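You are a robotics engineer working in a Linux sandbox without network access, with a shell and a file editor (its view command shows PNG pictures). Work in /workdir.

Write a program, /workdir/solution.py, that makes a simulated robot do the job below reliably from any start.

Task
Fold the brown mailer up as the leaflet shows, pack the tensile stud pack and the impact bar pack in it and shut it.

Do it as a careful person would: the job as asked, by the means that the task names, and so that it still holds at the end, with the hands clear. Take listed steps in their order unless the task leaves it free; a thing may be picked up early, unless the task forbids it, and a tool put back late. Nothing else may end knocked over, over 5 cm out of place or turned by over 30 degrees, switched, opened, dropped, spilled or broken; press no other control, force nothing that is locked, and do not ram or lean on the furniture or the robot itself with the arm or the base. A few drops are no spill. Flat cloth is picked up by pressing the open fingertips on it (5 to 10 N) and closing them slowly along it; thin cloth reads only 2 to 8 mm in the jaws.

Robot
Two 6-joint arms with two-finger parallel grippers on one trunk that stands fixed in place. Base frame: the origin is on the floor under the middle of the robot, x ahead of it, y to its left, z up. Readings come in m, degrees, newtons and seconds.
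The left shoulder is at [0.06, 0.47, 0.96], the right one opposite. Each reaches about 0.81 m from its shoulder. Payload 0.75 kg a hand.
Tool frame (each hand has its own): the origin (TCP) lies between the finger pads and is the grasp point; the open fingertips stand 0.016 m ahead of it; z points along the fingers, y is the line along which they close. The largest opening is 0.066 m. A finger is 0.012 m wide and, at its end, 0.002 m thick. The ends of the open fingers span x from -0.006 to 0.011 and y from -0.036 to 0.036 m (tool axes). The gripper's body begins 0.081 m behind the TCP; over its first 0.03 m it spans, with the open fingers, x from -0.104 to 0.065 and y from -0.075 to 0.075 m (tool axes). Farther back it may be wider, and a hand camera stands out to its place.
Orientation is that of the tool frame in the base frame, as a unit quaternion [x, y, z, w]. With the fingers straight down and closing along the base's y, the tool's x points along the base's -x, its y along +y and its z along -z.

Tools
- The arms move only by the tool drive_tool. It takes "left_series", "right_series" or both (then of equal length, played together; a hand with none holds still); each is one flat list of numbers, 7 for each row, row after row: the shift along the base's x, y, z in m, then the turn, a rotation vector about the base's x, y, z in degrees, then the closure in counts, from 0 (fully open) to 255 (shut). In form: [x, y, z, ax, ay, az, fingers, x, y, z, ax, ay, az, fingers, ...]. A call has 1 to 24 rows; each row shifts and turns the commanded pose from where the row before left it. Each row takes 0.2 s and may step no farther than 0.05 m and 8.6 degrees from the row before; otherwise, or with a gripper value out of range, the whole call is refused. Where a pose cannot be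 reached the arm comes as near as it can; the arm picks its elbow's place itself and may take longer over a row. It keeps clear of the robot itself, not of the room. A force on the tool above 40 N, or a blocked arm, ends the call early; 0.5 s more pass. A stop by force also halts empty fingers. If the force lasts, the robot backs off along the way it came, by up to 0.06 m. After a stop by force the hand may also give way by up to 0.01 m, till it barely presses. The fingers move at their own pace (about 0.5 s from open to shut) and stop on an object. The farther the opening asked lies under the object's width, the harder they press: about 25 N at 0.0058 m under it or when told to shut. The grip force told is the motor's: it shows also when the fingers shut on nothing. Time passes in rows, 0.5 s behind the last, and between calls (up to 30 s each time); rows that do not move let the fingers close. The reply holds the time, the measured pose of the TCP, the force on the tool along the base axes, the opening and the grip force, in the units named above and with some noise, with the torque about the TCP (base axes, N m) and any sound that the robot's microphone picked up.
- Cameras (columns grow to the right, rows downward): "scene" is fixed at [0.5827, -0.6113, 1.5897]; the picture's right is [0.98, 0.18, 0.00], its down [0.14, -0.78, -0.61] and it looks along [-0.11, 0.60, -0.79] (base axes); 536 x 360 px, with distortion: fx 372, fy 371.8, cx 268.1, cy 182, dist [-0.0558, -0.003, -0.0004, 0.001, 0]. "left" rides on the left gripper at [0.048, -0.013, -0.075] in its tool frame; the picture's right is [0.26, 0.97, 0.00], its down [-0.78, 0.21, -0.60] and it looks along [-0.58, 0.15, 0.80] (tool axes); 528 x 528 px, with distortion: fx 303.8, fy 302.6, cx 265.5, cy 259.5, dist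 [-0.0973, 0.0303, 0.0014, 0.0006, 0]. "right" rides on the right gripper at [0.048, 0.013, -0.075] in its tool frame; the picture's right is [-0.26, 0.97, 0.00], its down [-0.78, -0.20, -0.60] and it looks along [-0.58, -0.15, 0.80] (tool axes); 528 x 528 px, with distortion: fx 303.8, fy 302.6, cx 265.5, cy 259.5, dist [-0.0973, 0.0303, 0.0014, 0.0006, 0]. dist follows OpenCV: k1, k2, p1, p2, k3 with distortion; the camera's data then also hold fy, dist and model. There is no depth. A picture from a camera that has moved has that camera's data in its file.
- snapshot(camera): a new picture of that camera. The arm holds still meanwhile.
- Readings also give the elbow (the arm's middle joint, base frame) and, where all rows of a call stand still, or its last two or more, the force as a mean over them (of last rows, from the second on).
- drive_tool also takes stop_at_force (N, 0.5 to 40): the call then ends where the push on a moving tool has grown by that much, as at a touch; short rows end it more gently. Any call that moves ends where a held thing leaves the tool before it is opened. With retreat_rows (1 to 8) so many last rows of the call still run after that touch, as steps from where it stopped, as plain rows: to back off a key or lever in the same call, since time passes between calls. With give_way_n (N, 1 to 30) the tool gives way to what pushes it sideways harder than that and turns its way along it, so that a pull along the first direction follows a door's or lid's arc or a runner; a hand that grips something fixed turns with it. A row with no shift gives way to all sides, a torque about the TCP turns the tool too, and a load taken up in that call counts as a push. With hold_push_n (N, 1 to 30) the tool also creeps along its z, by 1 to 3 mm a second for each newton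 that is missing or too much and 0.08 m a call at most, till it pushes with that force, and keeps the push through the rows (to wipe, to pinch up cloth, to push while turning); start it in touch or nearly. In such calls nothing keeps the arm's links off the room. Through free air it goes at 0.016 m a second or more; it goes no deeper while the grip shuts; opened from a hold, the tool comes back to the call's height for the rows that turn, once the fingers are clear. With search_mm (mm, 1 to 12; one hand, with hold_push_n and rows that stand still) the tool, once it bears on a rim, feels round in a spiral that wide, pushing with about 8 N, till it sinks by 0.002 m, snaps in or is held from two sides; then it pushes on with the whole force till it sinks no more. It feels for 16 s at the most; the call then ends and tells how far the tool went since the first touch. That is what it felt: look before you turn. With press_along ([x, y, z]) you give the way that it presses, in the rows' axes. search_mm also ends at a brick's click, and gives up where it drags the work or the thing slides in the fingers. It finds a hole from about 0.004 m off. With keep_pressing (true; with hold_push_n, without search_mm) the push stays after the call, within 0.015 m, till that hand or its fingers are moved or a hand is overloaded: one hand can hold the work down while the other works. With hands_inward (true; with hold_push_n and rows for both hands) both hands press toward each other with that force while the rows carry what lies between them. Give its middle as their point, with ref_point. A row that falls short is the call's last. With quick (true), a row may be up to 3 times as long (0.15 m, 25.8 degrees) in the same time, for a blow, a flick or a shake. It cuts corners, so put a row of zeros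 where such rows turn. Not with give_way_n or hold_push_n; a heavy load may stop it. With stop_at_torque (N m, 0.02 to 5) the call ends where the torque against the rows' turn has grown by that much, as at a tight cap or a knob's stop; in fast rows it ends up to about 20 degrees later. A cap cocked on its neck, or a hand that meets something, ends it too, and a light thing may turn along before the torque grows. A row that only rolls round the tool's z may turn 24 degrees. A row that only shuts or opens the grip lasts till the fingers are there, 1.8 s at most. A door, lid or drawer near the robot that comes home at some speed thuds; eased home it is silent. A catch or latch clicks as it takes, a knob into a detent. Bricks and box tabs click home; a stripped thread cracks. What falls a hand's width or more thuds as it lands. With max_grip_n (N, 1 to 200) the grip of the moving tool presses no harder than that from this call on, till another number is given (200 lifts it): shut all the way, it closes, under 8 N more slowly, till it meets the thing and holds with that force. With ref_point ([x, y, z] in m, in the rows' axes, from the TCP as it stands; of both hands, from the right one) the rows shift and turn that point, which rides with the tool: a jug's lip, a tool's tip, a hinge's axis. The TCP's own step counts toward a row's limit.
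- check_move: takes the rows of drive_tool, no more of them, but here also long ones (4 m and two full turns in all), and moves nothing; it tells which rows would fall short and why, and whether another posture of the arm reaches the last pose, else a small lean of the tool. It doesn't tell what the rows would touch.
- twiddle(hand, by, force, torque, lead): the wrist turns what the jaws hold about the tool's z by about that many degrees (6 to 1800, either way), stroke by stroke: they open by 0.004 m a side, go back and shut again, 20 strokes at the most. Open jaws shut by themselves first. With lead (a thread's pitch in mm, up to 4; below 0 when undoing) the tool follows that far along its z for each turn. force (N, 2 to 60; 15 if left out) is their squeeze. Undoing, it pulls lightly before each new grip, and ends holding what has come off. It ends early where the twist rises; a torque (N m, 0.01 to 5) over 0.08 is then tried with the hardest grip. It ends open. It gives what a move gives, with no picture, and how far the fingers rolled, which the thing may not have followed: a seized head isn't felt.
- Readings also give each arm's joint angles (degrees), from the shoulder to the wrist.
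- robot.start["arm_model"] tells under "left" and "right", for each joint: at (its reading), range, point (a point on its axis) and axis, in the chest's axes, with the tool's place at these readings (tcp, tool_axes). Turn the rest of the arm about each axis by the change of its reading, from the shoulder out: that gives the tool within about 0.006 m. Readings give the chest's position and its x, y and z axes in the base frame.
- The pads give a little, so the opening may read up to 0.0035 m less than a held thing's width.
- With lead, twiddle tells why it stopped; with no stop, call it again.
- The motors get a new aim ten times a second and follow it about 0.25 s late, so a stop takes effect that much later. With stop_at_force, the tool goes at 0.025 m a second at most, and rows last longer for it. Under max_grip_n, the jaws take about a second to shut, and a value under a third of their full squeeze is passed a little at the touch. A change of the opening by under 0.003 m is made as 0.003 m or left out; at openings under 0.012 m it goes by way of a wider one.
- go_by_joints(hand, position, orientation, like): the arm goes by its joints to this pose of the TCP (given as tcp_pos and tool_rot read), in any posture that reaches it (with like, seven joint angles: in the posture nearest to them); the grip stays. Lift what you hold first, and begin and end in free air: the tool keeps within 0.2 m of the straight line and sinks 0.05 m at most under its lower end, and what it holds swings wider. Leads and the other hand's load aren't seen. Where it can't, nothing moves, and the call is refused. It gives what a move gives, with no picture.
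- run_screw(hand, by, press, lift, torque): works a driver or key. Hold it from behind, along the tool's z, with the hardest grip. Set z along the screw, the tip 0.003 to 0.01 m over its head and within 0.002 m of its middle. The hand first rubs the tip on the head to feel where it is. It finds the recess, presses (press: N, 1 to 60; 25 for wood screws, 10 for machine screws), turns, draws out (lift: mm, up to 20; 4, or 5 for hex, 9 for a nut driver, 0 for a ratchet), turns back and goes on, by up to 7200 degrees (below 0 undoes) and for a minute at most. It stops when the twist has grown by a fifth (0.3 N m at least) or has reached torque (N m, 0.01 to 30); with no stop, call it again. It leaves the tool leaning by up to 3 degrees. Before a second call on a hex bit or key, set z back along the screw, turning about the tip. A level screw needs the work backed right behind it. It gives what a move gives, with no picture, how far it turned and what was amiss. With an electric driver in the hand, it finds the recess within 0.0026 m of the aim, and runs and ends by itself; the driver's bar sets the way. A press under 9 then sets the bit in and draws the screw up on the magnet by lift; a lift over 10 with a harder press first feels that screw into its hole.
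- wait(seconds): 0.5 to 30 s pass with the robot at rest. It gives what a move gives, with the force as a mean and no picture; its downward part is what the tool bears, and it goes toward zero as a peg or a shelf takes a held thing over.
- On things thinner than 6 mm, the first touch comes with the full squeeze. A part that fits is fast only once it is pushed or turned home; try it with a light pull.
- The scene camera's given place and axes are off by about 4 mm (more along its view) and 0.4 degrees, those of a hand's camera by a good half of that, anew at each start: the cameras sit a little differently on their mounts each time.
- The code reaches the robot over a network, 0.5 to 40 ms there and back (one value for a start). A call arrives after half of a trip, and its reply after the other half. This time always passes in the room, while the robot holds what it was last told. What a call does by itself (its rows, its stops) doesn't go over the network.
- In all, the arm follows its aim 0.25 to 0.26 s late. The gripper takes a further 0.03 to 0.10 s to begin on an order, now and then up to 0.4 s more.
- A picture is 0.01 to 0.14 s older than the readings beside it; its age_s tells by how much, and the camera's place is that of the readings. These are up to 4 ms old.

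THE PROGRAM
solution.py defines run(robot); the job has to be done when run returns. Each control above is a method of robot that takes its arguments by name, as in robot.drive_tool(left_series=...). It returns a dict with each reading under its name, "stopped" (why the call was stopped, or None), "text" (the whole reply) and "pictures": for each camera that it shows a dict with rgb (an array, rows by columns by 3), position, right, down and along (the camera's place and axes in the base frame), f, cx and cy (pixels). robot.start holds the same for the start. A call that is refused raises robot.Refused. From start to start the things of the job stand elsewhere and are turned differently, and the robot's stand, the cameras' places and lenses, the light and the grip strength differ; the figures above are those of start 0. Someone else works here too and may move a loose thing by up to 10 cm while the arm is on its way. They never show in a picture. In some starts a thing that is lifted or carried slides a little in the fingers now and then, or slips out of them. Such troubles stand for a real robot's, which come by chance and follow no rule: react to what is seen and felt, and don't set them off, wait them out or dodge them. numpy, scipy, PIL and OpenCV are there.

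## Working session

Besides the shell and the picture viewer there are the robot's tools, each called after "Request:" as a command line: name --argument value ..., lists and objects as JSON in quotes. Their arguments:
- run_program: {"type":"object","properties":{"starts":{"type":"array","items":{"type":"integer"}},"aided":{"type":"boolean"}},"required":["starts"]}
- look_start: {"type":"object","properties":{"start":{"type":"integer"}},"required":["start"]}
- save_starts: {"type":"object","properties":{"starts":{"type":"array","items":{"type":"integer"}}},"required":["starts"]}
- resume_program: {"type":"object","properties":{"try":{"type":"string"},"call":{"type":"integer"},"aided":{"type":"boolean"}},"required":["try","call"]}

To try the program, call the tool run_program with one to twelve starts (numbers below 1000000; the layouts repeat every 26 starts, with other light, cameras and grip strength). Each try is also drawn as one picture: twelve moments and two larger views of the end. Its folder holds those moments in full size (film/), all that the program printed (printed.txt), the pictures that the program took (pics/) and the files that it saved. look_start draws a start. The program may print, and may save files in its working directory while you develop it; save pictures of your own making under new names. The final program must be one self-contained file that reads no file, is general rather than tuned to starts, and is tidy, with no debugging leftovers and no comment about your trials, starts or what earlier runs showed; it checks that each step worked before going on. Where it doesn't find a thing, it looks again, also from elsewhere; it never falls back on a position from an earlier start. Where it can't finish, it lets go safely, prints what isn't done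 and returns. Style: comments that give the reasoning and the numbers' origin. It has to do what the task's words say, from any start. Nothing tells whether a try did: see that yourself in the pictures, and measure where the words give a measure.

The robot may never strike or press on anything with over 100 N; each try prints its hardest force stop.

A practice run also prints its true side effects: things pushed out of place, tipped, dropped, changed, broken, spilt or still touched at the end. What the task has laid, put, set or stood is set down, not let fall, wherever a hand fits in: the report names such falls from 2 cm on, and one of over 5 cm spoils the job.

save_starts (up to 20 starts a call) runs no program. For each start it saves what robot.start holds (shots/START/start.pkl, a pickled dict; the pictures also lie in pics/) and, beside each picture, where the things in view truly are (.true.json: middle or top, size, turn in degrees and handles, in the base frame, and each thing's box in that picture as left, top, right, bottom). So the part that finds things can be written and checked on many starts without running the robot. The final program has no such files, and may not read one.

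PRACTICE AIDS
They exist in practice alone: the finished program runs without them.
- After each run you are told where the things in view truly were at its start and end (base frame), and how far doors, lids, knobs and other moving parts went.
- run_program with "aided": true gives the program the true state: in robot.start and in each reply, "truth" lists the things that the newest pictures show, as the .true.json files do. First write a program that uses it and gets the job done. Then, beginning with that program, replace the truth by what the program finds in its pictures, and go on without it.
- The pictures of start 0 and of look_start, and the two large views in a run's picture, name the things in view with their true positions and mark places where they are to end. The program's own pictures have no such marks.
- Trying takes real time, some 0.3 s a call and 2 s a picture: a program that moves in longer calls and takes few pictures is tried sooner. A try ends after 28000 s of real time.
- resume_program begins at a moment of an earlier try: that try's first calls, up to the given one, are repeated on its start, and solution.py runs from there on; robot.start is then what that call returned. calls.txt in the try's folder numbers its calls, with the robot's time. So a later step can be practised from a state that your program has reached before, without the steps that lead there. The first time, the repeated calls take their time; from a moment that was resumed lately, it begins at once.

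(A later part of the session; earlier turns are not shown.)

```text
truly, parts that move: brown mailer left back ear turns from 90 (shut) to 0 (open) degrees: 0 at the start, -34.7 to 152.9 on the way, 89.5 at the end; brown mailer left outer wall turns from 90 (shut) to 0 (open) degrees: 0 at the start, 0 to 90 on the way, 89.6 at the end; brown mailer back wall turns from 90 (shut) to 0 (open) degrees: -0 at the start, -0 to 148.4 on the way, 89 at the end; brown mailer left wall top turns from 90 (shut) to 0 (open) degrees: 0 at the start, 0 to 98.3 on the way, 80.7 at the end; brown mailer left inner wall turns from 90 (shut) to 0 (open) degrees: 0 at the start, -0.1 to 110.1 on the way, 98.5 at the end; brown mailer left lid wing turns from 90 (shut) to 0 (open) degrees: 0 at the start, 0 to 7.4 on the way, 1.2 at the end; brown mailer left front ear turns from 90 (shut) to 0 (open) degrees: -0 at the start, -16.6 to 155 on the way, 89.5 at the end; brown mailer front wall turns from 90 (shut) to 0 (open) degrees: 0 at the start, 0 to 142.5 on the way, 89.1 at the end

start 146: the program ran to its end; ended at 1773 s after 925 calls; force stops 1, the hardest at 40 N; side effects: sp board was pushed out of place; picture: runs/109_start146/film.png
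truly, at the start (base frame, m): brown mailer middle [0.27, 0.146, 0.741], turned -34.0 degrees; tensile stud pack middle [0.482, -0.089, 0.756], turned 135.0 degrees; brown mailer inside top [0.272, 0.15, 0.743], turned -34.0 degrees; impact bar pack middle [0.55, -0.02, 0.756], turned 135.0 degrees; brown mailer lid middle [0.371, 0.296, 0.741], turned to -0.0 degrees (shut 90.0, open 0.0); brown mailer right lid wing middle [0.462, 0.236, 0.741], turned to 0.0 degrees (shut 90.0, open 0.0); brown mailer tuck flap middle [0.419, 0.366, 0.741], turned to -0.0 degrees (shut 90.0, open 0.0); brown mailer right front ear middle [0.32, 0.003, 0.741], turned to -0.0 degrees (shut 90.0, open 0.0); brown mailer back wall middle [0.321, 0.222, 0.741], turned to -0.0 degrees (shut 90.0, open 0.0); brown mailer right back ear middle [0.421, 0.152, 0.741], turned to 0.0 degrees (shut 90.0, open 0.0); brown mailer left lid wing middle [0.282, 0.358, 0.741], turned to 0.0 degrees (shut 90.0, open 0.0); brown mailer right inner wall middle [0.43, 0.038, 0.741], turned to 0.0 degrees (shut 90.0, open 0.0); brown mailer right wall top middle [0.403, 0.056, 0.741], turned to 0.0 degrees (shut 90.0, open 0.0); brown mailer right outer wall middle [0.376, 0.074, 0.741], turned to 0.0 degrees (shut 90.0, open 0.0); dispatch board middle [0.516, -0.054, 0.744], turned 135.0 degrees; brown mailer left back ear middle [0.219, 0.289, 0.741], turned to 0.0 degrees (shut 90.0, open 0.0)
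truly, at the end (base frame, m): brown mailer right wall top middle [0.388, -0.029, 0.801], turned to 80.0 degrees (shut 90.0, open 0.0); brown mailer left wall top middle [0.353, 0.158, 0.801], turned to 80.2 degrees (shut 90.0, open 0.0); brown mailer right outer wall middle [0.389, -0.032, 0.771], turned to 89.6 degrees (shut 90.0, open 0.0); brown mailer right lid wing middle [0.387, -0.021, 0.776], turned to 89.0 degrees (shut 90.0, open 0.0); brown mailer right inner wall middle [0.388, -0.025, 0.773], turned to 99.2 degrees (shut 90.0, open 0.0); brown mailer left outer wall middle [0.352, 0.161, 0.771], turned to 89.6 degrees (shut 90.0, open 0.0); brown mailer left lid wing middle [0.354, 0.15, 0.776], turned to 89.0 degrees (shut 90.0, open 0.0); brown mailer left inner wall middle [0.353, 0.154, 0.773], turned to 99.0 degrees (shut 90.0, open 0.0); brown mailer lid middle [0.371, 0.065, 0.798], turned to 91.0 degrees (shut 90.0, open 0.0); brown mailer front wall middle [0.31, 0.053, 0.771], turned to 89.2 degrees (shut 90.0, open 0.0); brown mailer tuck flap middle [0.313, 0.053, 0.77], turned to 88.6 degrees (shut 90.0, open 0.0); brown mailer back wall middle [0.43, 0.076, 0.771], turned to 91.2 degrees (shut 90.0, open 0.0); dispatch board middle [0.569, -0.072, 0.744], turned 137.0 degrees; mailer leaflet middle [0.582, 0.542, 0.873], turned -27.0 degrees
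truly, parts that move: brown mailer lid turns from 90 (shut) to 0 (open) degrees: -0 at the start, -43.7 to 91 on the way, 91 at the end; brown mailer right lid wing turns from 90 (shut) to 0 (open) degrees: 0 at the start, -5.1 to 89.9 on the way, 89 at the end; brown mailer tuck flap turns from 90 (shut) to 0 (open) degrees: -0 at the start, -0 to 116.7 on the way, 88.6 at the end; brown mailer right front ear turns from 90 (shut) to 0 (open) degrees: -0 at the start, -19.1 to 154.8 on the way, 89.5 at the end; brown mailer back wall turns from 90 (shut) to 0 (open) degrees: -0 at the start, -0 to 147.4 on the way, 91.2 at the end; brown mailer right back ear turns from 90 (shut) to 0 (open) degrees: 0 at the start, -28.5 to 150.6 on the way, 89.6 at the end; brown mailer left lid wing turns from 90 (shut) to 0 (open) degrees: 0 at the start, -30.5 to 92.2 on the way, 89 at the end; brown mailer right inner wall turns from 90 (shut) to 0 (open) degrees: 0 at the start, -0.1 to 110.5 on the way, 99.2 at the end

start 143: the program ran to its end; ended at 1771 s after 908 calls; force stops 1, the hardest at 40 N; side effects: none; picture: runs/109_start143/film.png
truly, at the start (base frame, m): brown mailer middle [0.283, 0.095, 0.741], turned -68.0 degrees; tensile stud pack middle [0.502, -0.128, 0.756], turned 26.0 degrees; brown mailer inside top [0.287, 0.096, 0.743], turned -68.0 degrees; impact bar pack middle [0.544, -0.214, 0.756], turned 26.0 degrees; brown mailer right inner wall middle [0.355, -0.084, 0.741], turned to 0.0 degrees (shut 90.0, open 0.0); brown mailer right wall top middle [0.343, -0.054, 0.741], turned to 0.0 degrees (shut 90.0, open 0.0); dispatch board middle [0.523, -0.171, 0.744], turned 26.0 degrees; brown mailer right outer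 wall middle [0.331, -0.024, 0.741], turned to 0.0 degrees (shut 90.0, open 0.0); brown mailer right front ear middle [0.245, -0.052, 0.741], turned to -0.0 degrees (shut 90.0, open 0.0); brown mailer right back ear middle [0.412, 0.015, 0.741], turned to 0.0 degrees (shut 90.0, open 0.0); brown mailer back wall middle [0.367, 0.129, 0.741], turned to -0.0 degrees (shut 90.0, open 0.0); brown mailer left back ear middle [0.321, 0.242, 0.741], turned to 0.0 degrees (shut 90.0, open 0.0); brown mailer left outer wall middle [0.235, 0.214, 0.741], turned to 0.0 degrees (shut 90.0, open 0.0); brown mailer left wall top middle [0.223, 0.244, 0.741], turned to 0.0 degrees (shut 90.0, open 0.0); brown mailer lid middle [0.45, 0.162, 0.741], turned to -0.0 degrees (shut 90.0, open 0.0); brown mailer left lid wing middle [0.411, 0.264, 0.741], turned to 0.0 degrees (shut 90.0, open 0.0)
truly, at the end (base frame, m): brown mailer middle [0.363, 0.048, 0.741], turned -89.0 degrees; brown mailer right wall top middle [0.365, -0.047, 0.801], turned to 80.3 degrees (shut 90.0, open 0.0); brown mailer right outer wall middle [0.365, -0.05, 0.771], turned to 89.6 degrees (shut 90.0, open 0.0); brown mailer right inner wall middle [0.364, -0.043, 0.773], turned to 98.9 degrees (shut 90.0, open 0.0); brown mailer right lid wing middle [0.364, -0.039, 0.776], turned to 89.0 degrees (shut 90.0, open 0.0); brown mailer left wall top middle [0.361, 0.143, 0.801], turned to 79.6 degrees (shut 90.0, open 0.0); dispatch board middle [0.552, -0.152, 0.744], turned 29.0 degrees; brown mailer left outer wall middle [0.361, 0.147, 0.771], turned to 89.6 degrees (shut 90.0, open 0.0); brown mailer left lid wing middle [0.361, 0.136, 0.776], turned to 89.0 degrees (shut 90.0, open 0.0); brown mailer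 left inner wall middle [0.361, 0.14, 0.773], turned to 99.6 degrees (shut 90.0, open 0.0); brown mailer lid middle [0.363, 0.048, 0.798], turned to 90.9 degrees (shut 90.0, open 0.0); brown mailer back wall middle [0.424, 0.049, 0.771], turned to 91.3 degrees (shut 90.0, open 0.0); brown mailer front wall middle [0.301, 0.047, 0.771], turned to 89.1 degrees (shut 90.0, open 0.0); mailer leaflet middle [0.63, 0.436, 0.873], turned -42.0 degrees
truly, parts that move: brown mailer right inner wall turns from 90 (shut) to 0 (open) degrees: 0 at the start, 0 to 109.2 on the way, 98.9 at the end; brown mailer right wall top turns from 90 (shut) to 0 (open) degrees: 0 at the start, 0 to 98.1 on the way, 80.3 at the end; brown mailer right outer wall turns from 90 (shut) to 0 (open) degrees: 0 at the start, 0 to 90.4 on the way, 89.6 at the end; brown mailer right front ear turns from 90 (shut) to 0 (open) degrees: -0 at the start, -26.1 to 152.9 on the way, 89.5 at the end; brown mailer right back ear turns from 90 (shut) to 0 (open) degrees: 0 at the start, -27.9 to 151.3 on the way, 89.6 at the end; brown mailer back wall turns from 90 (shut) to 0 (open) degrees: -0 at the start, -0 to 146.7 on the way, 91.3 at the end; brown mailer left back ear turns from 90 (shut) to 0 (open) degrees: 0 at the start, -27.9 to 155.4 on the way, 89.6 at the end; brown mailer left outer wall turns from 90 (shut) to 0 (open) degrees: 0 at the start, 0 to 90.5 on the way, 89.6 at the end

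start 133: the program ran to its end; ended at 1797 s after 949 calls; force stops 1, the hardest at 40 N; side effects: none; picture: runs/109_start133/film.png
truly, at the start (base frame, m): brown mailer middle [0.346, 0.182, 0.741], turned -46.0 degrees; tensile stud pack middle [0.524, -0.091, 0.756], turned 135.0 degrees; brown mailer inside top [0.349, 0.185, 0.743], turned -46.0 degrees; impact bar pack middle [0.591, -0.023, 0.756], turned 135.0 degrees; brown mailer left lid wing middle [0.402, 0.386, 0.741], turned to 0.0 degrees (shut 90.0, open 0.0); brown mailer left back ear middle [0.326, 0.333, 0.741], turned to 0.0 degrees (shut 90.0, open 0.0); brown mailer lid middle [0.476, 0.307, 0.741], turned to -0.0 degrees (shut 90.0, open 0.0); brown mailer back wall middle [0.412, 0.245, 0.741], turned to -0.0 degrees (shut 90.0, open 0.0); brown mailer tuck flap middle [0.539, 0.366, 0.741], turned to -0.0 degrees (shut 90.0, open 0.0); brown mailer left outer wall middle [0.257, 0.275, 0.741], turned to 0.0 degrees (shut 90.0, open 0.0); brown mailer left wall top middle [0.235, 0.299, 0.741], turned to 0.0 degrees (shut 90.0, open 0.0); brown mailer left inner wall middle [0.213, 0.322, 0.741], turned to 0.0 degrees (shut 90.0, open 0.0); brown mailer right lid wing middle [0.552, 0.229, 0.741], turned to 0.0 degrees (shut 90.0, open 0.0); brown mailer right back ear middle [0.495, 0.155, 0.741], turned to 0.0 degrees (shut 90.0, open 0.0); mailer leaflet middle [0.635, 0.531, 0.873], turned -37.0 degrees; brown mailer left front ear middle [0.196, 0.209, 0.741], turned to -0.0 degrees (shut 90.0, open 0.0)
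truly, at the end (base frame, m): brown mailer middle [0.396, 0.072, 0.742], turned -104.0 degrees; tensile stud pack middle [0.429, 0.058, 0.751], turned -102.0 degrees; brown mailer inside top [0.399, 0.071, 0.743], turned -104.0 degrees; impact bar pack middle [0.372, 0.042, 0.752], turned 169.0 degrees; brown mailer right lid wing middle [0.39, -0.03, 0.848], turned to 53.3 degrees (shut 90.0, open 0.0); brown mailer left lid wing middle [0.433, 0.156, 0.846], turned to 81.5 degrees (shut 90.0, open 0.0); brown mailer tuck flap middle [0.394, 0.072, 0.931], turned to -1.3 degrees (shut 90.0, open 0.0); brown mailer right wall top middle [0.372, -0.02, 0.8], turned to 95.1 degrees (shut 90.0, open 0.0); brown mailer left wall top middle [0.419, 0.164, 0.801], turned to 80.5 degrees (shut 90.0, open 0.0); brown mailer left front ear middle [0.386, 0.173, 0.77], turned to 89.5 degrees (shut 90.0, open 0.0); brown mailer right outer wall middle [0.372, -0.024, 0.771], turned to 89.6 degrees (shut 90.0, open 0.0); brown mailer right inner wall middle [0.373, -0.017, 0.771], turned to 85.2 degrees (shut 90.0, open 0.0); brown mailer left outer wall middle [0.42, 0.167, 0.771], turned to 89.6 degrees (shut 90.0, open 0.0); brown mailer left inner wall middle [0.418, 0.161, 0.773], turned to 98.7 degrees (shut 90.0, open 0.0); brown mailer lid middle [0.43, 0.063, 0.854], turned to 27.0 degrees (shut 90.0, open 0.0); brown mailer front wall middle [0.336, 0.087, 0.771], turned to 89.5 degrees (shut 90.0, open 0.0)
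truly, parts that move: brown mailer left lid wing turns from 90 (shut) to 0 (open) degrees: 0 at the start, -2.1 to 103.7 on the way, 81.5 at the end; brown mailer left back ear turns from 90 (shut) to 0 (open) degrees: 0 at the start, -24.9 to 153.4 on the way, 89.6 at the end; brown mailer lid turns from 90 (shut) to 0 (open) degrees: -0 at the start, -38 to 74 on the way, 27 at the end; brown mailer back wall turns from 90 (shut) to 0 (open) degrees: -0 at the start, -0 to 145.4 on the way, 89.3 at the end; brown mailer tuck flap turns from 90 (shut) to 0 (open) degrees: -0 at the start, -5.9 to 0.7 on the way, -1.3 at the end; brown mailer left outer wall turns from 90 (shut) to 0 (open) degrees: 0 at the start, 0 to 90.5 on the way, 89.6 at the end; brown mailer left wall top turns from 90 (shut) to 0 (open) degrees: 0 at the start, 0 to 98.2 on the way, 80.5 at the end; brown mailer left inner wall turns from 90 (shut) to 0 (open) degrees: 0 at the start, 0 to 110.1 on the way, 98.7 at the end

start 134: the program ran to its end; ended at 1619 s after 821 calls; force stops 0; side effects: none; picture: runs/109_start134/film.png
truly, at the start (base frame, m): brown mailer middle [0.371, 0.027, 0.741], turned -53.0 degrees; tensile stud pack middle [0.647, -0.148, 0.756], turned -17.0 degrees; brown mailer inside top [0.375, 0.029, 0.743], turned -53.0 degrees; impact bar pack middle [0.62, -0.24, 0.756], turned -17.0 degrees; brown mailer left outer wall middle [0.294, 0.129, 0.741], turned to 0.0 degrees (shut 90.0, open 0.0); brown mailer left back ear middle [0.369, 0.179, 0.741], turned to 0.0 degrees (shut 90.0, open 0.0); brown mailer left wall top middle [0.274, 0.155, 0.741], turned to 0.0 degrees (shut 90.0, open 0.0); brown mailer left inner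 wall middle [0.255, 0.181, 0.741], turned to 0.0 degrees (shut 90.0, open 0.0); brown mailer back wall middle [0.444, 0.082, 0.741], turned to -0.0 degrees (shut 90.0, open 0.0); brown mailer left front ear middle [0.226, 0.07, 0.741], turned to -0.0 degrees (shut 90.0, open 0.0); brown mailer left lid wing middle [0.451, 0.223, 0.741], turned to 0.0 degrees (shut 90.0, open 0.0); brown mailer front wall middle [0.299, -0.028, 0.741], turned to 0.0 degrees (shut 90.0, open 0.0); brown mailer lid middle [0.515, 0.136, 0.741], turned to -0.0 degrees (shut 90.0, open 0.0); brown mailer right outer wall middle [0.449, -0.075, 0.741], turned to 0.0 degrees (shut 90.0, open 0.0); brown mailer right back ear middle [0.517, -0.016, 0.741], turned to 0.0 degrees (shut 90.0, open 0.0); brown mailer right front ear middle [0.374, -0.125, 0.741], turned to -0.0 degrees (shut 90.0, open 0.0)
truly, at the end (base frame, m): brown mailer middle [0.39, 0.03, 0.741], turned -82.0 degrees; brown mailer right wall top middle [0.402, -0.064, 0.801], turned to 80.1 degrees (shut 90.0, open 0.0); brown mailer right outer wall middle [0.403, -0.067, 0.771], turned to 89.6 degrees (shut 90.0, open 0.0); brown mailer right inner wall middle [0.402, -0.06, 0.773], turned to 99.1 degrees (shut 90.0, open 0.0); brown mailer left wall top middle [0.377, 0.124, 0.801], turned to 79.9 degrees (shut 90.0, open 0.0); brown mailer left lid wing middle [0.378, 0.117, 0.776], turned to 89.0 degrees (shut 90.0, open 0.0); brown mailer left outer wall middle [0.377, 0.128, 0.771], turned to 89.6 degrees (shut 90.0, open 0.0); brown mailer left inner wall middle [0.378, 0.121, 0.773], turned to 99.3 degrees (shut 90.0, open 0.0); brown mailer lid middle [0.39, 0.03, 0.798], turned to 91.1 degrees (shut 90.0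, open 0.0); brown mailer front wall middle [0.328, 0.022, 0.771], turned to 89.3 degrees (shut 90.0, open 0.0); brown mailer back wall middle [0.45, 0.038, 0.771], turned to 91.1 degrees (shut 90.0, open 0.0); mailer leaflet middle [0.669, 0.338, 0.873], turned -60.0 degrees; dispatch board middle [0.634, -0.194, 0.744], turned -17.0 degrees
truly, parts that move: brown mailer left outer wall turns from 90 (shut) to 0 (open) degrees: 0 at the start, 0 to 90.4 on the way, 89.6 at the end; brown mailer left back ear turns from 90 (shut) to 0 (open) degrees: 0 at the start, -26.7 to 156.6 on the way, 89.6 at the end; brown mailer left wall top turns from 90 (shut) to 0 (open) degrees: 0 at the start, 0 to 98.2 on the way, 79.9 at the end; brown mailer left inner wall turns from 90 (shut) to 0 (open) degrees: 0 at the start, -0.1 to 110.2 on the way, 99.3 at the end; brown mailer back wall turns from 90 (shut) to 0 (open) degrees: -0 at the start, -0 to 146.2 on the way, 91.1 at the end; brown mailer left front ear turns from 90 (shut) to 0 (open) degrees: -0 at the start, -17.7 to 153.5 on the way, 89.5 at the end; brown mailer left lid wing turns from 90 (shut) to 0 (open) degrees: 0 at the start, 0 to 93.1 on the way, 89 at the end; brown mailer front wall turns from 90 (shut) to 0 (open) degrees: 0 at the start, 0 to 143.1 on the way, 89.3 at the end

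start 135: the program ran to its end; ended at 1392 s after 741 calls; force stops 0; side effects: none; picture: runs/109_start135/film.png
truly, at the start (base frame, m): brown mailer middle [0.304, 0.164, 0.741], turned -46.0 degrees; tensile stud pack middle [0.616, -0.078, 0.756], turned -97.0 degrees; brown mailer inside top [0.307, 0.167, 0.743], turned -46.0 degrees; impact bar pack middle [0.521, -0.067, 0.756], turned -97.0 degrees; brown mailer lid middle [0.435, 0.288, 0.741], turned to -0.0 degrees (shut 90.0, open 0.0); brown mailer back wall middle [0.37, 0.227, 0.741], turned to -0.0 degrees (shut 90.0, open 0.0); brown mailer left lid wing middle [0.361, 0.368, 0.741], turned to 0.0 degrees (shut 90.0, open 0.0); brown mailer tuck flap middle [0.497, 0.347, 0.741], turned to -0.0 degrees (shut 90.0, open 0.0); brown mailer left back ear middle [0.285, 0.314, 0.741], turned to 0.0 degrees (shut 90.0, open 0.0); brown mailer right lid wing middle [0.511, 0.21, 0.741], turned to 0.0 degrees (shut 90.0, open 0.0); brown mailer right back ear middle [0.454, 0.137, 0.741], turned to 0.0 degrees (shut 90.0, open 0.0); brown mailer left outer wall middle [0.216, 0.257, 0.741], turned to 0.0 degrees (shut 90.0, open 0.0); mailer leaflet middle [0.633, 0.448, 0.873], turned -47.0 degrees; brown mailer right outer wall middle [0.392, 0.071, 0.741], turned to 0.0 degrees (shut 90.0, open 0.0); brown mailer left wall top middle [0.194, 0.281, 0.741], turned to 0.0 degrees (shut 90.0, open 0.0); brown mailer right wall top middle [0.415, 0.047, 0.741], turned to 0.0 degrees (shut 90.0, open 0.0)
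truly, at the end (base frame, m): brown mailer middle [0.382, 0.07, 0.741], turned -90.0 degrees; tensile stud pack middle [0.616, -0.081, 0.756], turned -97.0 degrees; brown mailer inside top [0.386, 0.07, 0.743], turned -90.0 degrees; impact bar pack middle [0.543, -0.221, 0.748], turned -140.0 degrees; brown mailer right lid wing middle [0.469, -0.039, 0.857], turned to -1.3 degrees (shut 90.0, open 0.0); brown mailer left lid wing middle [0.469, 0.179, 0.857], turned to -0.9 degrees (shut 90.0, open 0.0); brown mailer right wall top middle [0.382, -0.025, 0.801], turned to 80.7 degrees (shut 90.0, open 0.0); brown mailer left wall top middle [0.382, 0.165, 0.801], turned to 79.9 degrees (shut 90.0, open 0.0); brown mailer right outer wall middle [0.382, -0.028, 0.771], turned to 89.6 degrees (shut 90.0, open 0.0); brown mailer right inner wall middle [0.382, -0.021, 0.773], turned to 98.5 degrees (shut 90.0, open 0.0); brown mailer right back ear middle [0.417, -0.025, 0.77], turned to 89.5 degrees (shut 90.0, open 0.0); brown mailer right front ear middle [0.347, -0.025, 0.77], turned to 89.5 degrees (shut 90.0, open 0.0); brown mailer tuck flap middle [0.5, 0.07, 0.935], turned to 0.9 degrees (shut 90.0, open 0.0); brown mailer left outer wall middle [0.382, 0.169, 0.771], turned to 89.6 degrees (shut 90.0, open 0.0); brown mailer left inner wall middle [0.382, 0.162, 0.773], turned to 99.3 degrees (shut 90.0, open 0.0); brown mailer left front ear middle [0.348, 0.165, 0.77], turned to 89.5 degrees (shut 90.0, open 0.0)
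truly, parts that move: brown mailer lid turns from 90 (shut) to 0 (open) degrees: -0 at the start, -43.3 to 13.4 on the way, -21.4 at the end; brown mailer back wall turns from 90 (shut) to 0 (open) degrees: -0 at the start, -0 to 148 on the way, 88.9 at the end; brown mailer left lid wing turns from 90 (shut) to 0 (open) degrees: 0 at the start, -9.3 to 6.9 on the way, -0.9 at the end; brown mailer tuck flap turns from 90 (shut) to 0 (open) degrees: -0 at the start, -0 to 1 on the way, 0.9 at the end; brown mailer left back ear turns from 90 (shut) to 0 (open) degrees: 0 at the start, -33.1 to 154.7 on the way, 89.5 at the end; brown mailer right lid wing turns from 90 (shut) to 0 (open) degrees: 0 at the start, -3.9 to 1.1 on the way, -1.3 at the end; brown mailer right back ear turns from 90 (shut) to 0 (open) degrees: 0 at the start, -33.1 to 153 on the way, 89.5 at the end; brown mailer left outer wall turns from 90 (shut) to 0 (open) degrees: 0 at the start, 0 to 90.5 on the way, 89.6 at the end

start 152: the program ran to its end; ended at 1569 s after 815 calls; force stops 0; side effects: none; picture: runs/109_start152/film.png
truly, at the start (base frame, m): brown mailer middle [0.355, 0.045, 0.741], turned -29.0 degrees; tensile stud pack middle [0.683, -0.151, 0.756], turned -78.0 degrees; brown mailer inside top [0.357, 0.049, 0.743], turned -29.0 degrees; impact bar pack middle [0.589, -0.17, 0.756], turned -78.0 degrees; brown mailer back wall middle [0.399, 0.125, 0.741], turned to -0.0 degrees (shut 90.0, open 0.0); brown mailer left outer wall middle [0.243, 0.108, 0.741], turned to 0.0 degrees (shut 90.0, open 0.0); brown mailer left back ear middle [0.292, 0.183, 0.741], turned to 0.0 degrees (shut 90.0, open 0.0); brown mailer front wall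 middle [0.31, -0.034, 0.741], turned to 0.0 degrees (shut 90.0, open 0.0); brown mailer left wall top middle [0.214, 0.124, 0.741], turned to 0.0 degrees (shut 90.0, open 0.0); brown mailer right front ear middle [0.418, -0.093, 0.741], turned to -0.0 degrees (shut 90.0, open 0.0); brown mailer left front ear middle [0.204, 0.027, 0.741], turned to -0.0 degrees (shut 90.0, open 0.0); brown mailer lid middle [0.443, 0.203, 0.741], turned to -0.0 degrees (shut 90.0, open 0.0); brown mailer right outer wall middle [0.466, -0.017, 0.741], turned to 0.0 degrees (shut 90.0, open 0.0); brown mailer right back ear middle [0.505, 0.064, 0.741], turned to 0.0 degrees (shut 90.0, open 0.0); brown mailer left inner wall middle [0.186, 0.14, 0.741], turned to 0.0 degrees (shut 90.0, open 0.0); brown mailer left lid wing middle [0.349, 0.257, 0.741], turned to 0.0 degrees (shut 90.0, open 0.0)
truly, at the end (base frame, m): brown mailer middle [0.376, 0.07, 0.741], turned -85.0 degrees; brown mailer right wall top middle [0.384, -0.025, 0.801], turned to 80.4 degrees (shut 90.0, open 0.0); brown mailer left wall top middle [0.367, 0.164, 0.801], turned to 80.4 degrees (shut 90.0, open 0.0); brown mailer right outer wall middle [0.385, -0.028, 0.771], turned to 89.6 degrees (shut 90.0, open 0.0); brown mailer right inner wall middle [0.384, -0.021, 0.773], turned to 98.8 degrees (shut 90.0, open 0.0); brown mailer right lid wing middle [0.384, -0.017, 0.776], turned to 89.0 degrees (shut 90.0, open 0.0); brown mailer left outer wall middle [0.367, 0.168, 0.771], turned to 89.6 degrees (shut 90.0, open 0.0); brown mailer left lid wing middle [0.368, 0.157, 0.776], turned to 89.0 degrees (shut 90.0, open 0.0); brown mailer left inner wall middle [0.367, 0.161, 0.773], turned to 98.9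 degrees (shut 90.0, open 0.0); brown mailer lid middle [0.376, 0.07, 0.798], turned to 91.0 degrees (shut 90.0, open 0.0); dispatch board middle [0.636, -0.16, 0.744], turned -78.0 degrees; brown mailer back wall middle [0.436, 0.075, 0.771], turned to 91.2 degrees (shut 90.0, open 0.0); brown mailer front wall middle [0.314, 0.064, 0.771], turned to 89.2 degrees (shut 90.0, open 0.0); mailer leaflet middle [0.744, 0.393, 0.873], turned -33.0 degrees
truly, parts that move: brown mailer back wall turns from 90 (shut) to 0 (open) degrees: -0 at the start, -0 to 146.2 on the way, 91.2 at the end; brown mailer left outer wall turns from 90 (shut) to 0 (open) degrees: 0 at the start, 0 to 90.4 on the way, 89.6 at the end; brown mailer left back ear turns from 90 (shut) to 0 (open) degrees: 0 at the start, -26.7 to 151.1 on the way, 89.6 at the end; brown mailer front wall turns from 90 (shut) to 0 (open) degrees: 0 at the start, 0 to 142.6 on the way, 89.2 at the end; brown mailer left wall top turns from 90 (shut) to 0 (open) degrees: 0 at the start, 0 to 98.3 on the way, 80.4 at the end; brown mailer right front ear turns from 90 (shut) to 0 (open) degrees: -0 at the start, -17.2 to 150.1 on the way, 89.5 at the end; brown mailer left front ear turns from 90 (shut) to 0 (open) degrees: -0 at the start, -17.2 to 156.1 on the way, 89.5 at the end; brown mailer lid turns from 90 (shut) to 0 (open) degrees: -0 at the start, -38.5 to 91 on the way, 91 at the end

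start 141: the program ran to its end; ended at 1687 s after 837 calls; force stops 0; side effects: sp studs on the floor; picture: runs/109_start141/film.png
truly, at the start (base frame, m): brown mailer middle [0.355, 0.146, 0.741], turned -78.0 degrees; tensile stud pack middle [0.649, -0.082, 0.756], turned -69.0 degrees; brown mailer inside top [0.359, 0.147, 0.743], turned -78.0 degrees; impact bar pack middle [0.559, -0.116, 0.756], turned -69.0 degrees; brown mailer left back ear middle [0.417, 0.285, 0.741], turned to 0.0 degrees (shut 90.0, open 0.0); brown mailer back wall middle [0.444, 0.166, 0.741], turned to -0.0 degrees (shut 90.0, open 0.0); brown mailer left outer wall middle [0.328, 0.271, 0.741], turned to 0.0 degrees (shut 90.0, open 0.0); brown mailer left lid wing middle [0.509, 0.292, 0.741], turned to 0.0 degrees (shut 90.0, open 0.0); brown mailer left wall top middle [0.321, 0.303, 0.741], turned to 0.0 degrees (shut 90.0, open 0.0); brown mailer lid middle [0.532, 0.185, 0.741], turned to -0.0 degrees (shut 90.0, open 0.0); brown mailer left inner wall middle [0.314, 0.335, 0.741], turned to 0.0 degrees (shut 90.0, open 0.0); brown mailer left front ear middle [0.241, 0.246, 0.741], turned to -0.0 degrees (shut 90.0, open 0.0); brown mailer front wall middle [0.267, 0.127, 0.741], turned to 0.0 degrees (shut 90.0, open 0.0); brown mailer right back ear middle [0.469, 0.046, 0.741], turned to 0.0 degrees (shut 90.0, open 0.0); brown mailer tuck flap middle [0.615, 0.203, 0.741], turned to -0.0 degrees (shut 90.0, open 0.0); brown mailer right lid wing middle [0.556, 0.079, 0.741], turned to 0.0 degrees (shut 90.0, open 0.0)
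truly, at the end (base frame, m): brown mailer middle [0.366, 0.071, 0.741], turned -86.0 degrees; brown mailer inside top [0.37, 0.071, 0.743], turned -86.0 degrees; impact bar pack middle [0.559, -0.117, 0.756], turned -69.0 degrees; brown mailer right lid wing middle [0.455, -0.032, 0.859], turned to 0.5 degrees (shut 90.0, open 0.0); brown mailer left lid wing middle [0.439, 0.185, 0.859], turned to 1.2 degrees (shut 90.0, open 0.0); brown mailer right wall top middle [0.372, -0.024, 0.801], turned to 80.5 degrees (shut 90.0, open 0.0); brown mailer left wall top middle [0.359, 0.166, 0.801], turned to 80.3 degrees (shut 90.0, open 0.0); brown mailer tuck flap middle [0.474, 0.079, 0.939], turned to -0.3 degrees (shut 90.0, open 0.0); brown mailer right outer wall middle [0.373, -0.027, 0.771], turned to 89.6 degrees (shut 90.0, open 0.0); brown mailer right back ear middle [0.407, -0.021, 0.77], turned to 89.5 degrees (shut 90.0, open 0.0); brown mailer right inner wall middle [0.372, -0.02, 0.773], turned to 98.7 degrees (shut 90.0, open 0.0); brown mailer right front ear middle [0.338, -0.026, 0.77], turned to 89.5 degrees (shut 90.0, open 0.0); brown mailer left outer wall middle [0.359, 0.169, 0.771], turned to 89.6 degrees (shut 90.0, open 0.0); brown mailer lid middle [0.447, 0.077, 0.857], turned to -17.0 degrees (shut 90.0, open 0.0); brown mailer left inner wall middle [0.359, 0.162, 0.773], turned to 98.9 degrees (shut 90.0, open 0.0); brown mailer left front ear middle [0.324, 0.163, 0.77], turned to 89.5 degrees (shut 90.0, open 0.0)
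truly, parts that move: brown mailer left back ear turns from 90 (shut) to 0 (open) degrees: 0 at the start, -28 to 154.3 on the way, 89.5 at the end; brown mailer back wall turns from 90 (shut) to 0 (open) degrees: -0 at the start, -0 to 147.2 on the way, 88.8 at the end; brown mailer left outer wall turns from 90 (shut) to 0 (open) degrees: 0 at the start, 0 to 90.5 on the way, 89.6 at the end; brown mailer left lid wing turns from 90 (shut) to 0 (open) degrees: 0 at the start, 0 to 8.3 on the way, 1.2 at the end; brown mailer left wall top turns from 90 (shut) to 0 (open) degrees: 0 at the start, 0 to 98.2 on the way, 80.3 at the end; brown mailer lid turns from 90 (shut) to 0 (open) degrees: -0 at the start, -36.9 to 14 on the way, -17 at the end; brown mailer left inner wall turns from 90 (shut) to 0 (open) degrees: 0 at the start, -0.1 to 107.6 on the way, 98.9 at the end; brown mailer left front ear turns from 90 (shut) to 0 (open) degrees: -0 at the start, -25.4 to 158.6 on the way, 89.5 at the end

start 137: the program ran to its end; ended at 1598 s after 820 calls; force stops 0; side effects: none; picture: runs/109_start137/film.png
truly, at the start (base frame, m): brown mailer middle [0.298, 0.138, 0.741], turned -23.0 degrees; tensile stud pack middle [0.596, -0.137, 0.756], turned -166.0 degrees; brown mailer inside top [0.299, 0.142, 0.743], turned -23.0 degrees; impact bar pack middle [0.573, -0.044, 0.756], turned -166.0 degrees; mailer leaflet middle [0.57, 0.499, 0.873], turned -34.0 degrees; brown mailer right lid wing middle [0.469, 0.263, 0.741], turned to 0.0 degrees (shut 90.0, open 0.0); brown mailer tuck flap middle [0.402, 0.383, 0.741], turned to -0.0 degrees (shut 90.0, open 0.0); brown mailer lid middle [0.368, 0.304, 0.741], turned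 to -0.0 degrees (shut 90.0, open 0.0); brown mailer right back ear middle [0.445, 0.173, 0.741], turned to 0.0 degrees (shut 90.0, open 0.0); brown mailer back wall middle [0.333, 0.222, 0.741], turned to -0.0 degrees (shut 90.0, open 0.0); brown mailer left lid wing middle [0.268, 0.348, 0.741], turned to 0.0 degrees (shut 90.0, open 0.0); brown mailer right outer wall middle [0.416, 0.088, 0.741], turned to 0.0 degrees (shut 90.0, open 0.0); brown mailer right wall top middle [0.446, 0.075, 0.741], turned to 0.0 degrees (shut 90.0, open 0.0); brown mailer left back ear middle [0.22, 0.268, 0.741], turned to 0.0 degrees (shut 90.0, open 0.0); brown mailer right inner wall middle [0.476, 0.063, 0.741], turned to 0.0 degrees (shut 90.0, open 0.0); brown mailer left outer wall middle [0.18, 0.188, 0.741], turned to 0.0 degrees (shut 90.0, open 0.0)
truly, at the end (base frame, m): brown mailer middle [0.376, 0.059, 0.741], turned -85.0 degrees; brown mailer left wall top middle [0.368, 0.154, 0.801], turned to 80.5 degrees (shut 90.0, open 0.0); brown mailer left lid wing middle [0.368, 0.146, 0.776], turned to 89.0 degrees (shut 90.0, open 0.0); brown mailer left outer wall middle [0.368, 0.158, 0.771], turned to 89.6 degrees (shut 90.0, open 0.0); brown mailer left inner wall middle [0.368, 0.15, 0.773], turned to 98.8 degrees (shut 90.0, open 0.0); brown mailer right wall top middle [0.384, -0.035, 0.801], turned to 80.6 degrees (shut 90.0, open 0.0); brown mailer lid middle [0.376, 0.059, 0.798], turned to 90.9 degrees (shut 90.0, open 0.0); brown mailer right outer wall middle [0.384, -0.039, 0.771], turned to 89.6 degrees (shut 90.0, open 0.0); brown mailer right inner wall middle [0.384, -0.032, 0.773], turned to 98.6 degrees (shut 90.0, open 0.0); brown mailer back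 wall middle [0.437, 0.065, 0.771], turned to 91.3 degrees (shut 90.0, open 0.0); dispatch board middle [0.584, -0.09, 0.744], turned -166.0 degrees; brown mailer tuck flap middle [0.317, 0.054, 0.77], turned to 88.6 degrees (shut 90.0, open 0.0); brown mailer front wall middle [0.314, 0.054, 0.771], turned to 89.1 degrees (shut 90.0, open 0.0); mailer leaflet middle [0.57, 0.499, 0.873], turned -34.0 degrees
truly, parts that move: brown mailer right lid wing turns from 90 (shut) to 0 (open) degrees: 0 at the start, -0.1 to 92.1 on the way, 89 at the end; brown mailer tuck flap turns from 90 (shut) to 0 (open) degrees: -0 at the start, -0 to 134.6 on the way, 88.6 at the end; brown mailer lid turns from 90 (shut) to 0 (open) degrees: -0 at the start, -47.7 to 91 on the way, 90.9 at the end; brown mailer right back ear turns from 90 (shut) to 0 (open) degrees: 0 at the start, -13.1 to 153.2 on the way, 89.6 at the end; brown mailer back wall turns from 90 (shut) to 0 (open) degrees: -0 at the start, -0 to 147 on the way, 91.3 at the end; brown mailer left lid wing turns from 90 (shut) to 0 (open) degrees: 0 at the start, -2.1 to 92.8 on the way, 89 at the end; brown mailer right outer wall turns from 90 (shut) to 0 (open) degrees: 0 at the start, 0 to 90.5 on the way, 89.6 at the end; brown mailer right wall top turns from 90 (shut) to 0 (open) degrees: 0 at the start, -0.1 to 98 on the way, 80.6 at the end

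start 139: the program ran to its end; ended at 1560 s after 763 calls; force stops 0; side effects: none; picture: runs/109_start139/film.png
truly, at the start (base frame, m): brown mailer middle [0.37, 0.032, 0.741], turned -33.0 degrees; tensile stud pack middle [0.682, -0.182, 0.756], turned -24.0 degrees; brown mailer inside top [0.372, 0.035, 0.743], turned -33.0 degrees; impact bar pack middle [0.644, -0.27, 0.756], turned -24.0 degrees; brown mailer left outer wall middle [0.263, 0.101, 0.741], turned to 0.0 degrees (shut 90.0, open 0.0); brown mailer left back ear middle [0.316, 0.174, 0.741], turned to 0.0 degrees (shut 90.0, open 0.0); brown mailer back wall middle [0.42, 0.108, 0.741], turned to -0.0 degrees (shut 90.0, open 0.0); brown mailer left wall top middle [0.235, 0.119, 0.741], turned to 0.0 degrees (shut 90.0, open 0.0); brown mailer left inner wall middle [0.208, 0.137, 0.741], turned to 0.0 degrees (shut 90.0, open 0.0); brown mailer left front ear middle [0.219, 0.023, 0.741], turned to -0.0 degrees (shut 90.0, open 0.0); brown mailer front wall middle [0.321, -0.044, 0.741], turned to 0.0 degrees (shut 90.0, open 0.0); brown mailer left lid wing middle [0.377, 0.244, 0.741], turned to 0.0 degrees (shut 90.0, open 0.0); brown mailer lid middle [0.468, 0.183, 0.741], turned to 0.0 degrees (shut 90.0, open 0.0); brown mailer right back ear middle [0.522, 0.041, 0.741], turned to 0.0 degrees (shut 90.0, open 0.0); brown mailer right outer wall middle [0.478, -0.038, 0.741], turned to 0.0 degrees (shut 90.0, open 0.0); brown mailer right front ear middle [0.424, -0.11, 0.741], turned to -0.0 degrees (shut 90.0, open 0.0)
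truly, at the end (base frame, m): brown mailer right wall top middle [0.391, -0.047, 0.801], turned to 80.3 degrees (shut 90.0, open 0.0); brown mailer right outer wall middle [0.392, -0.051, 0.771], turned to 89.6 degrees (shut 90.0, open 0.0); brown mailer right inner wall middle [0.391, -0.044, 0.773], turned to 98.9 degrees (shut 90.0, open 0.0); brown mailer left wall top middle [0.364, 0.141, 0.801], turned to 80.5 degrees (shut 90.0, open 0.0); brown mailer left outer wall middle [0.363, 0.144, 0.771], turned to 89.6 degrees (shut 90.0, open 0.0); brown mailer left lid wing middle [0.365, 0.133, 0.776], turned to 89.0 degrees (shut 90.0, open 0.0); brown mailer left inner wall middle [0.364, 0.137, 0.773], turned to 98.8 degrees (shut 90.0, open 0.0); brown mailer front wall middle [0.316, 0.038, 0.771], turned to 89.1 degrees (shut 90.0, open 0.0); brown mailer tuck flap middle [0.319, 0.038, 0.77], turned to 88.6 degrees (shut 90.0, open 0.0); brown mailer lid middle [0.378, 0.047, 0.798], turned to 90.9 degrees (shut 90.0, open 0.0); brown mailer back wall middle [0.438, 0.056, 0.771], turned to 91.3 degrees (shut 90.0, open 0.0); dispatch board middle [0.664, -0.226, 0.744], turned -24.0 degrees; mailer leaflet middle [0.782, 0.368, 0.873], turned -44.0 degrees
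truly, parts that move: brown mailer left outer wall turns from 90 (shut) to 0 (open) degrees: 0 at the start, 0 to 90.5 on the way, 89.6 at the end; brown mailer left back ear turns from 90 (shut) to 0 (open) degrees: 0 at the start, -29.7 to 154.7 on the way, 89.6 at the end; brown mailer back wall turns from 90 (shut) to 0 (open) degrees: -0 at the start, -0 to 147.7 on the way, 91.3 at the end; brown mailer left wall top turns from 90 (shut) to 0 (open) degrees: 0 at the start, -0.2 to 98.3 on the way, 80.5 at the end; brown mailer left inner wall turns from 90 (shut) to 0 (open) degrees: 0 at the start, -0.1 to 109.3 on the way, 98.8 at the end; brown mailer left front ear turns from 90 (shut) to 0 (open) degrees: -0 at the start, -27.2 to 156.4 on the way, 89.5 at the end; brown mailer front wall turns from 90 (shut) to 0 (open) degrees: 0 at the start, 0 to 146.1 on the way, 89.1 at the end; brown mailer left lid wing turns from 90 (shut) to 0 (open) degrees: 0 at the start, 0 to 92.2 on the way, 89 at the end
```

```bash
cd /workdir; cat sum.sh; sh sum.sh 12 | cut -c1-330
```

```text
# sum.sh N : one line per step for the last N runs
for d in $(ls -d /workdir/runs/* | tail -${1:-1}); do echo "$(basename $d): $(grep -E '^=====' $d/log.txt | awk '{printf "%s ", $2}')| $(grep -E '^(DONE|GAVE)' $d/log.txt | tail -1 | tr -d "',:" | cut -c1-${2:-60})"; grep -E '^(STOP|FAILED)' $d/log.txt | sed 's/File "[^"]*", //g; s/[^ ]*solution.py", //g; s/line [0-9]*, in //g' | cut -c1-150 | sed 's/^/    /'; done
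109_start133: room ready ready loosen back back front earsR earsL sideR sideL ten imp wings wings wings wings | GAVE UP wings {wingL 82 lid 27 back 89 wingR 53 front 90}
    FAILED <lambda> raise_back until need
    STOP 924 stopped in row 14 (right hand): the force on the tool passed 24 38 [array([-0.,  2., -2.]), array([-2., -3.,  2.])]
    FAILED <lambda> wings go drive
    FAILED position move_box need
    STOPPED main job step need
109_start134: ready ready loosen back front earsR earsL earsL sideR sideL ten imp wings tuck press press | DONE press {back 91 front 89 lid 91}
    FAILED <lambda> fold_ears arrive settle drive
    STOP 784 stopped in row 4 (right hand): the held thing left the tool; 0 6 [array([ 4., -3., -1.]), array([ 1., -1.,  0.])]
109_start135: room room ready ready ready loosen back front earsR earsL sideR sideL ten ten ten ten | GAVE UP ten {lid -21 back 89 front 89}
    FAILED <lambda> fetch carry need
    FAILED <lambda> fetch carry need
    FAILED <lambda> fetch carry need
    FAILED <lambda> fetch carry need
    FAILED <lambda> fetch carry need
    FAILED <lambda> fetch carry need
    STOPPED main job step need
109_start137: ready ready loosen back front earsR earsL sideR sideL ten ten imp wings tuck press | DONE press {lid 91 back 91 front 89}
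    STOP 626 stopped in row 1 (right hand): the held thing left the tool; 0 27 [array([-1.,  0., -1.]), array([-8., -6.,  2.])]
    FAILED <lambda> fetch carry go go drive
109_start139: ready ready loosen back front earsR earsL sideR sideL ten imp wings tuck tuck press | DONE press {back 91 front 89 lid 91}
109_start141: ready ready ready loosen back back front earsR earsL sideR sideL ten ten ten ten | GAVE UP ten {back 89 lid -17 front 89}
    FAILED <lambda> fetch see_pack
    FAILED <lambda> fetch see_pack
    FAILED <lambda> raise_back hold press to go go drive
    FAILED <lambda> fetch see_pack
    FAILED <lambda> fetch see_pack
    FAILED <lambda> fetch see_pack
    FAILED <lambda> fetch see_pack
    STOPPED main job step need
109_start143: room ready ready ready loosen back back front earsR earsL sideR sideL ten imp wings tuck press | DONE press {back 91 lid 91 front 89}
    STOP 132 stopped in row 1 (right hand): the held thing left the tool; 0 19 [array([-2.,  1., -1.]), array([-12., -10.,   2.])]
    FAILED <lambda> fetch carry go go drive
    STOP 163 stopped in row 6 (right hand): the held thing left the tool; 0 19 [array([-2.,  2., -1.]), array([-1., -1.,  1.])]
    FAILED <lambda> fetch carry go go drive
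    STOP 277 stopped in row 4 (right hand): the force on the tool passed  0 6 [array([ 5., -1., -5.]), array([-1., -3.,  2.])]
    FAILED <lambda> raise_back until pry pry go go drive
109_start146: room ready ready loosen back back front earsR earsR earsL sideR sideL ten imp wings tuck press | DONE press {lid 91 back 91 front 89}
    STOP 229 stopped in row 3 (right hand): the force on the tool passed  0 6 [array([ 1., -1., -6.]), array([-4., -7.,  2.])]
    FAILED <lambda> raise_back until pry pry go go drive
109_start148: room ready ready loosen back front earsR earsR earsL sideR sideL ten imp imp wings tuck tuck tuck tuck | GAVE UP tuck {tuck 103 lid 68 front 90 back 91}
    FAILED <lambda> fetch carry need
    STOP 887 stopped in row 4 (right hand): the held thing left the tool; 0 6 [array([ 0., -0.,  0.]), array([1., 3., 2.])]
    STOP 939 stopped in row 4 (right hand): the held thing left the tool; 0 6 [array([-1., -1., -0.]), array([ 1.,  3., -0.])]
    FAILED position move_box need
    FAILED position move_box need
    STOPPED main job step need
109_start152: ready ready loosen back front earsR earsL sideR sideL ten imp imp wings tuck press | DONE press {back 91 front 89 lid 91}
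    STOP 669 stopped in row 2 (right hand): the held thing left the tool; 0 30 [array([-0., -1., -1.]), array([2., 2., 1.])]
    FAILED <lambda> fetch carry go go drive
    STOP 790 stopped in row 4 (right hand): the held thing left the tool; 0 6 [array([ 2., -1.,  1.]), array([1., 2., 2.])]
109_start154: room ready ready loosen back front earsR earsL sideR sideL ten ten ten ten | GAVE UP ten {back 90 lid -19 front 89}
    STOP 561 stopped in row 1 (right hand): the held thing left the tool; 0 2 [array([ 1., -1.,  2.]), array([2., 3., 1.])]
    STOP 656 stopped in row 5 (right hand): the held thing left the tool; 0 24 [array([ 3., -2.,  3.]), array([-1., -1.,  0.])]
    FAILED <lambda> fetch carry go go drive
    FAILED <lambda> fetch see_pack
    FAILED <lambda> fetch see_pack
    FAILED <lambda> fetch see_pack
    STOPPED main job step need
109_start155: ready ready loosen back front earsR earsL sideR sideL ten ten ten ten | GAVE UP ten {back 89 front 89 lid -21}
    FAILED <lambda> fetch carry need
    FAILED <lambda> fetch carry need
    FAILED <lambda> fetch carry need
    FAILED <lambda> fetch carry need
    STOPPED main job step need
```

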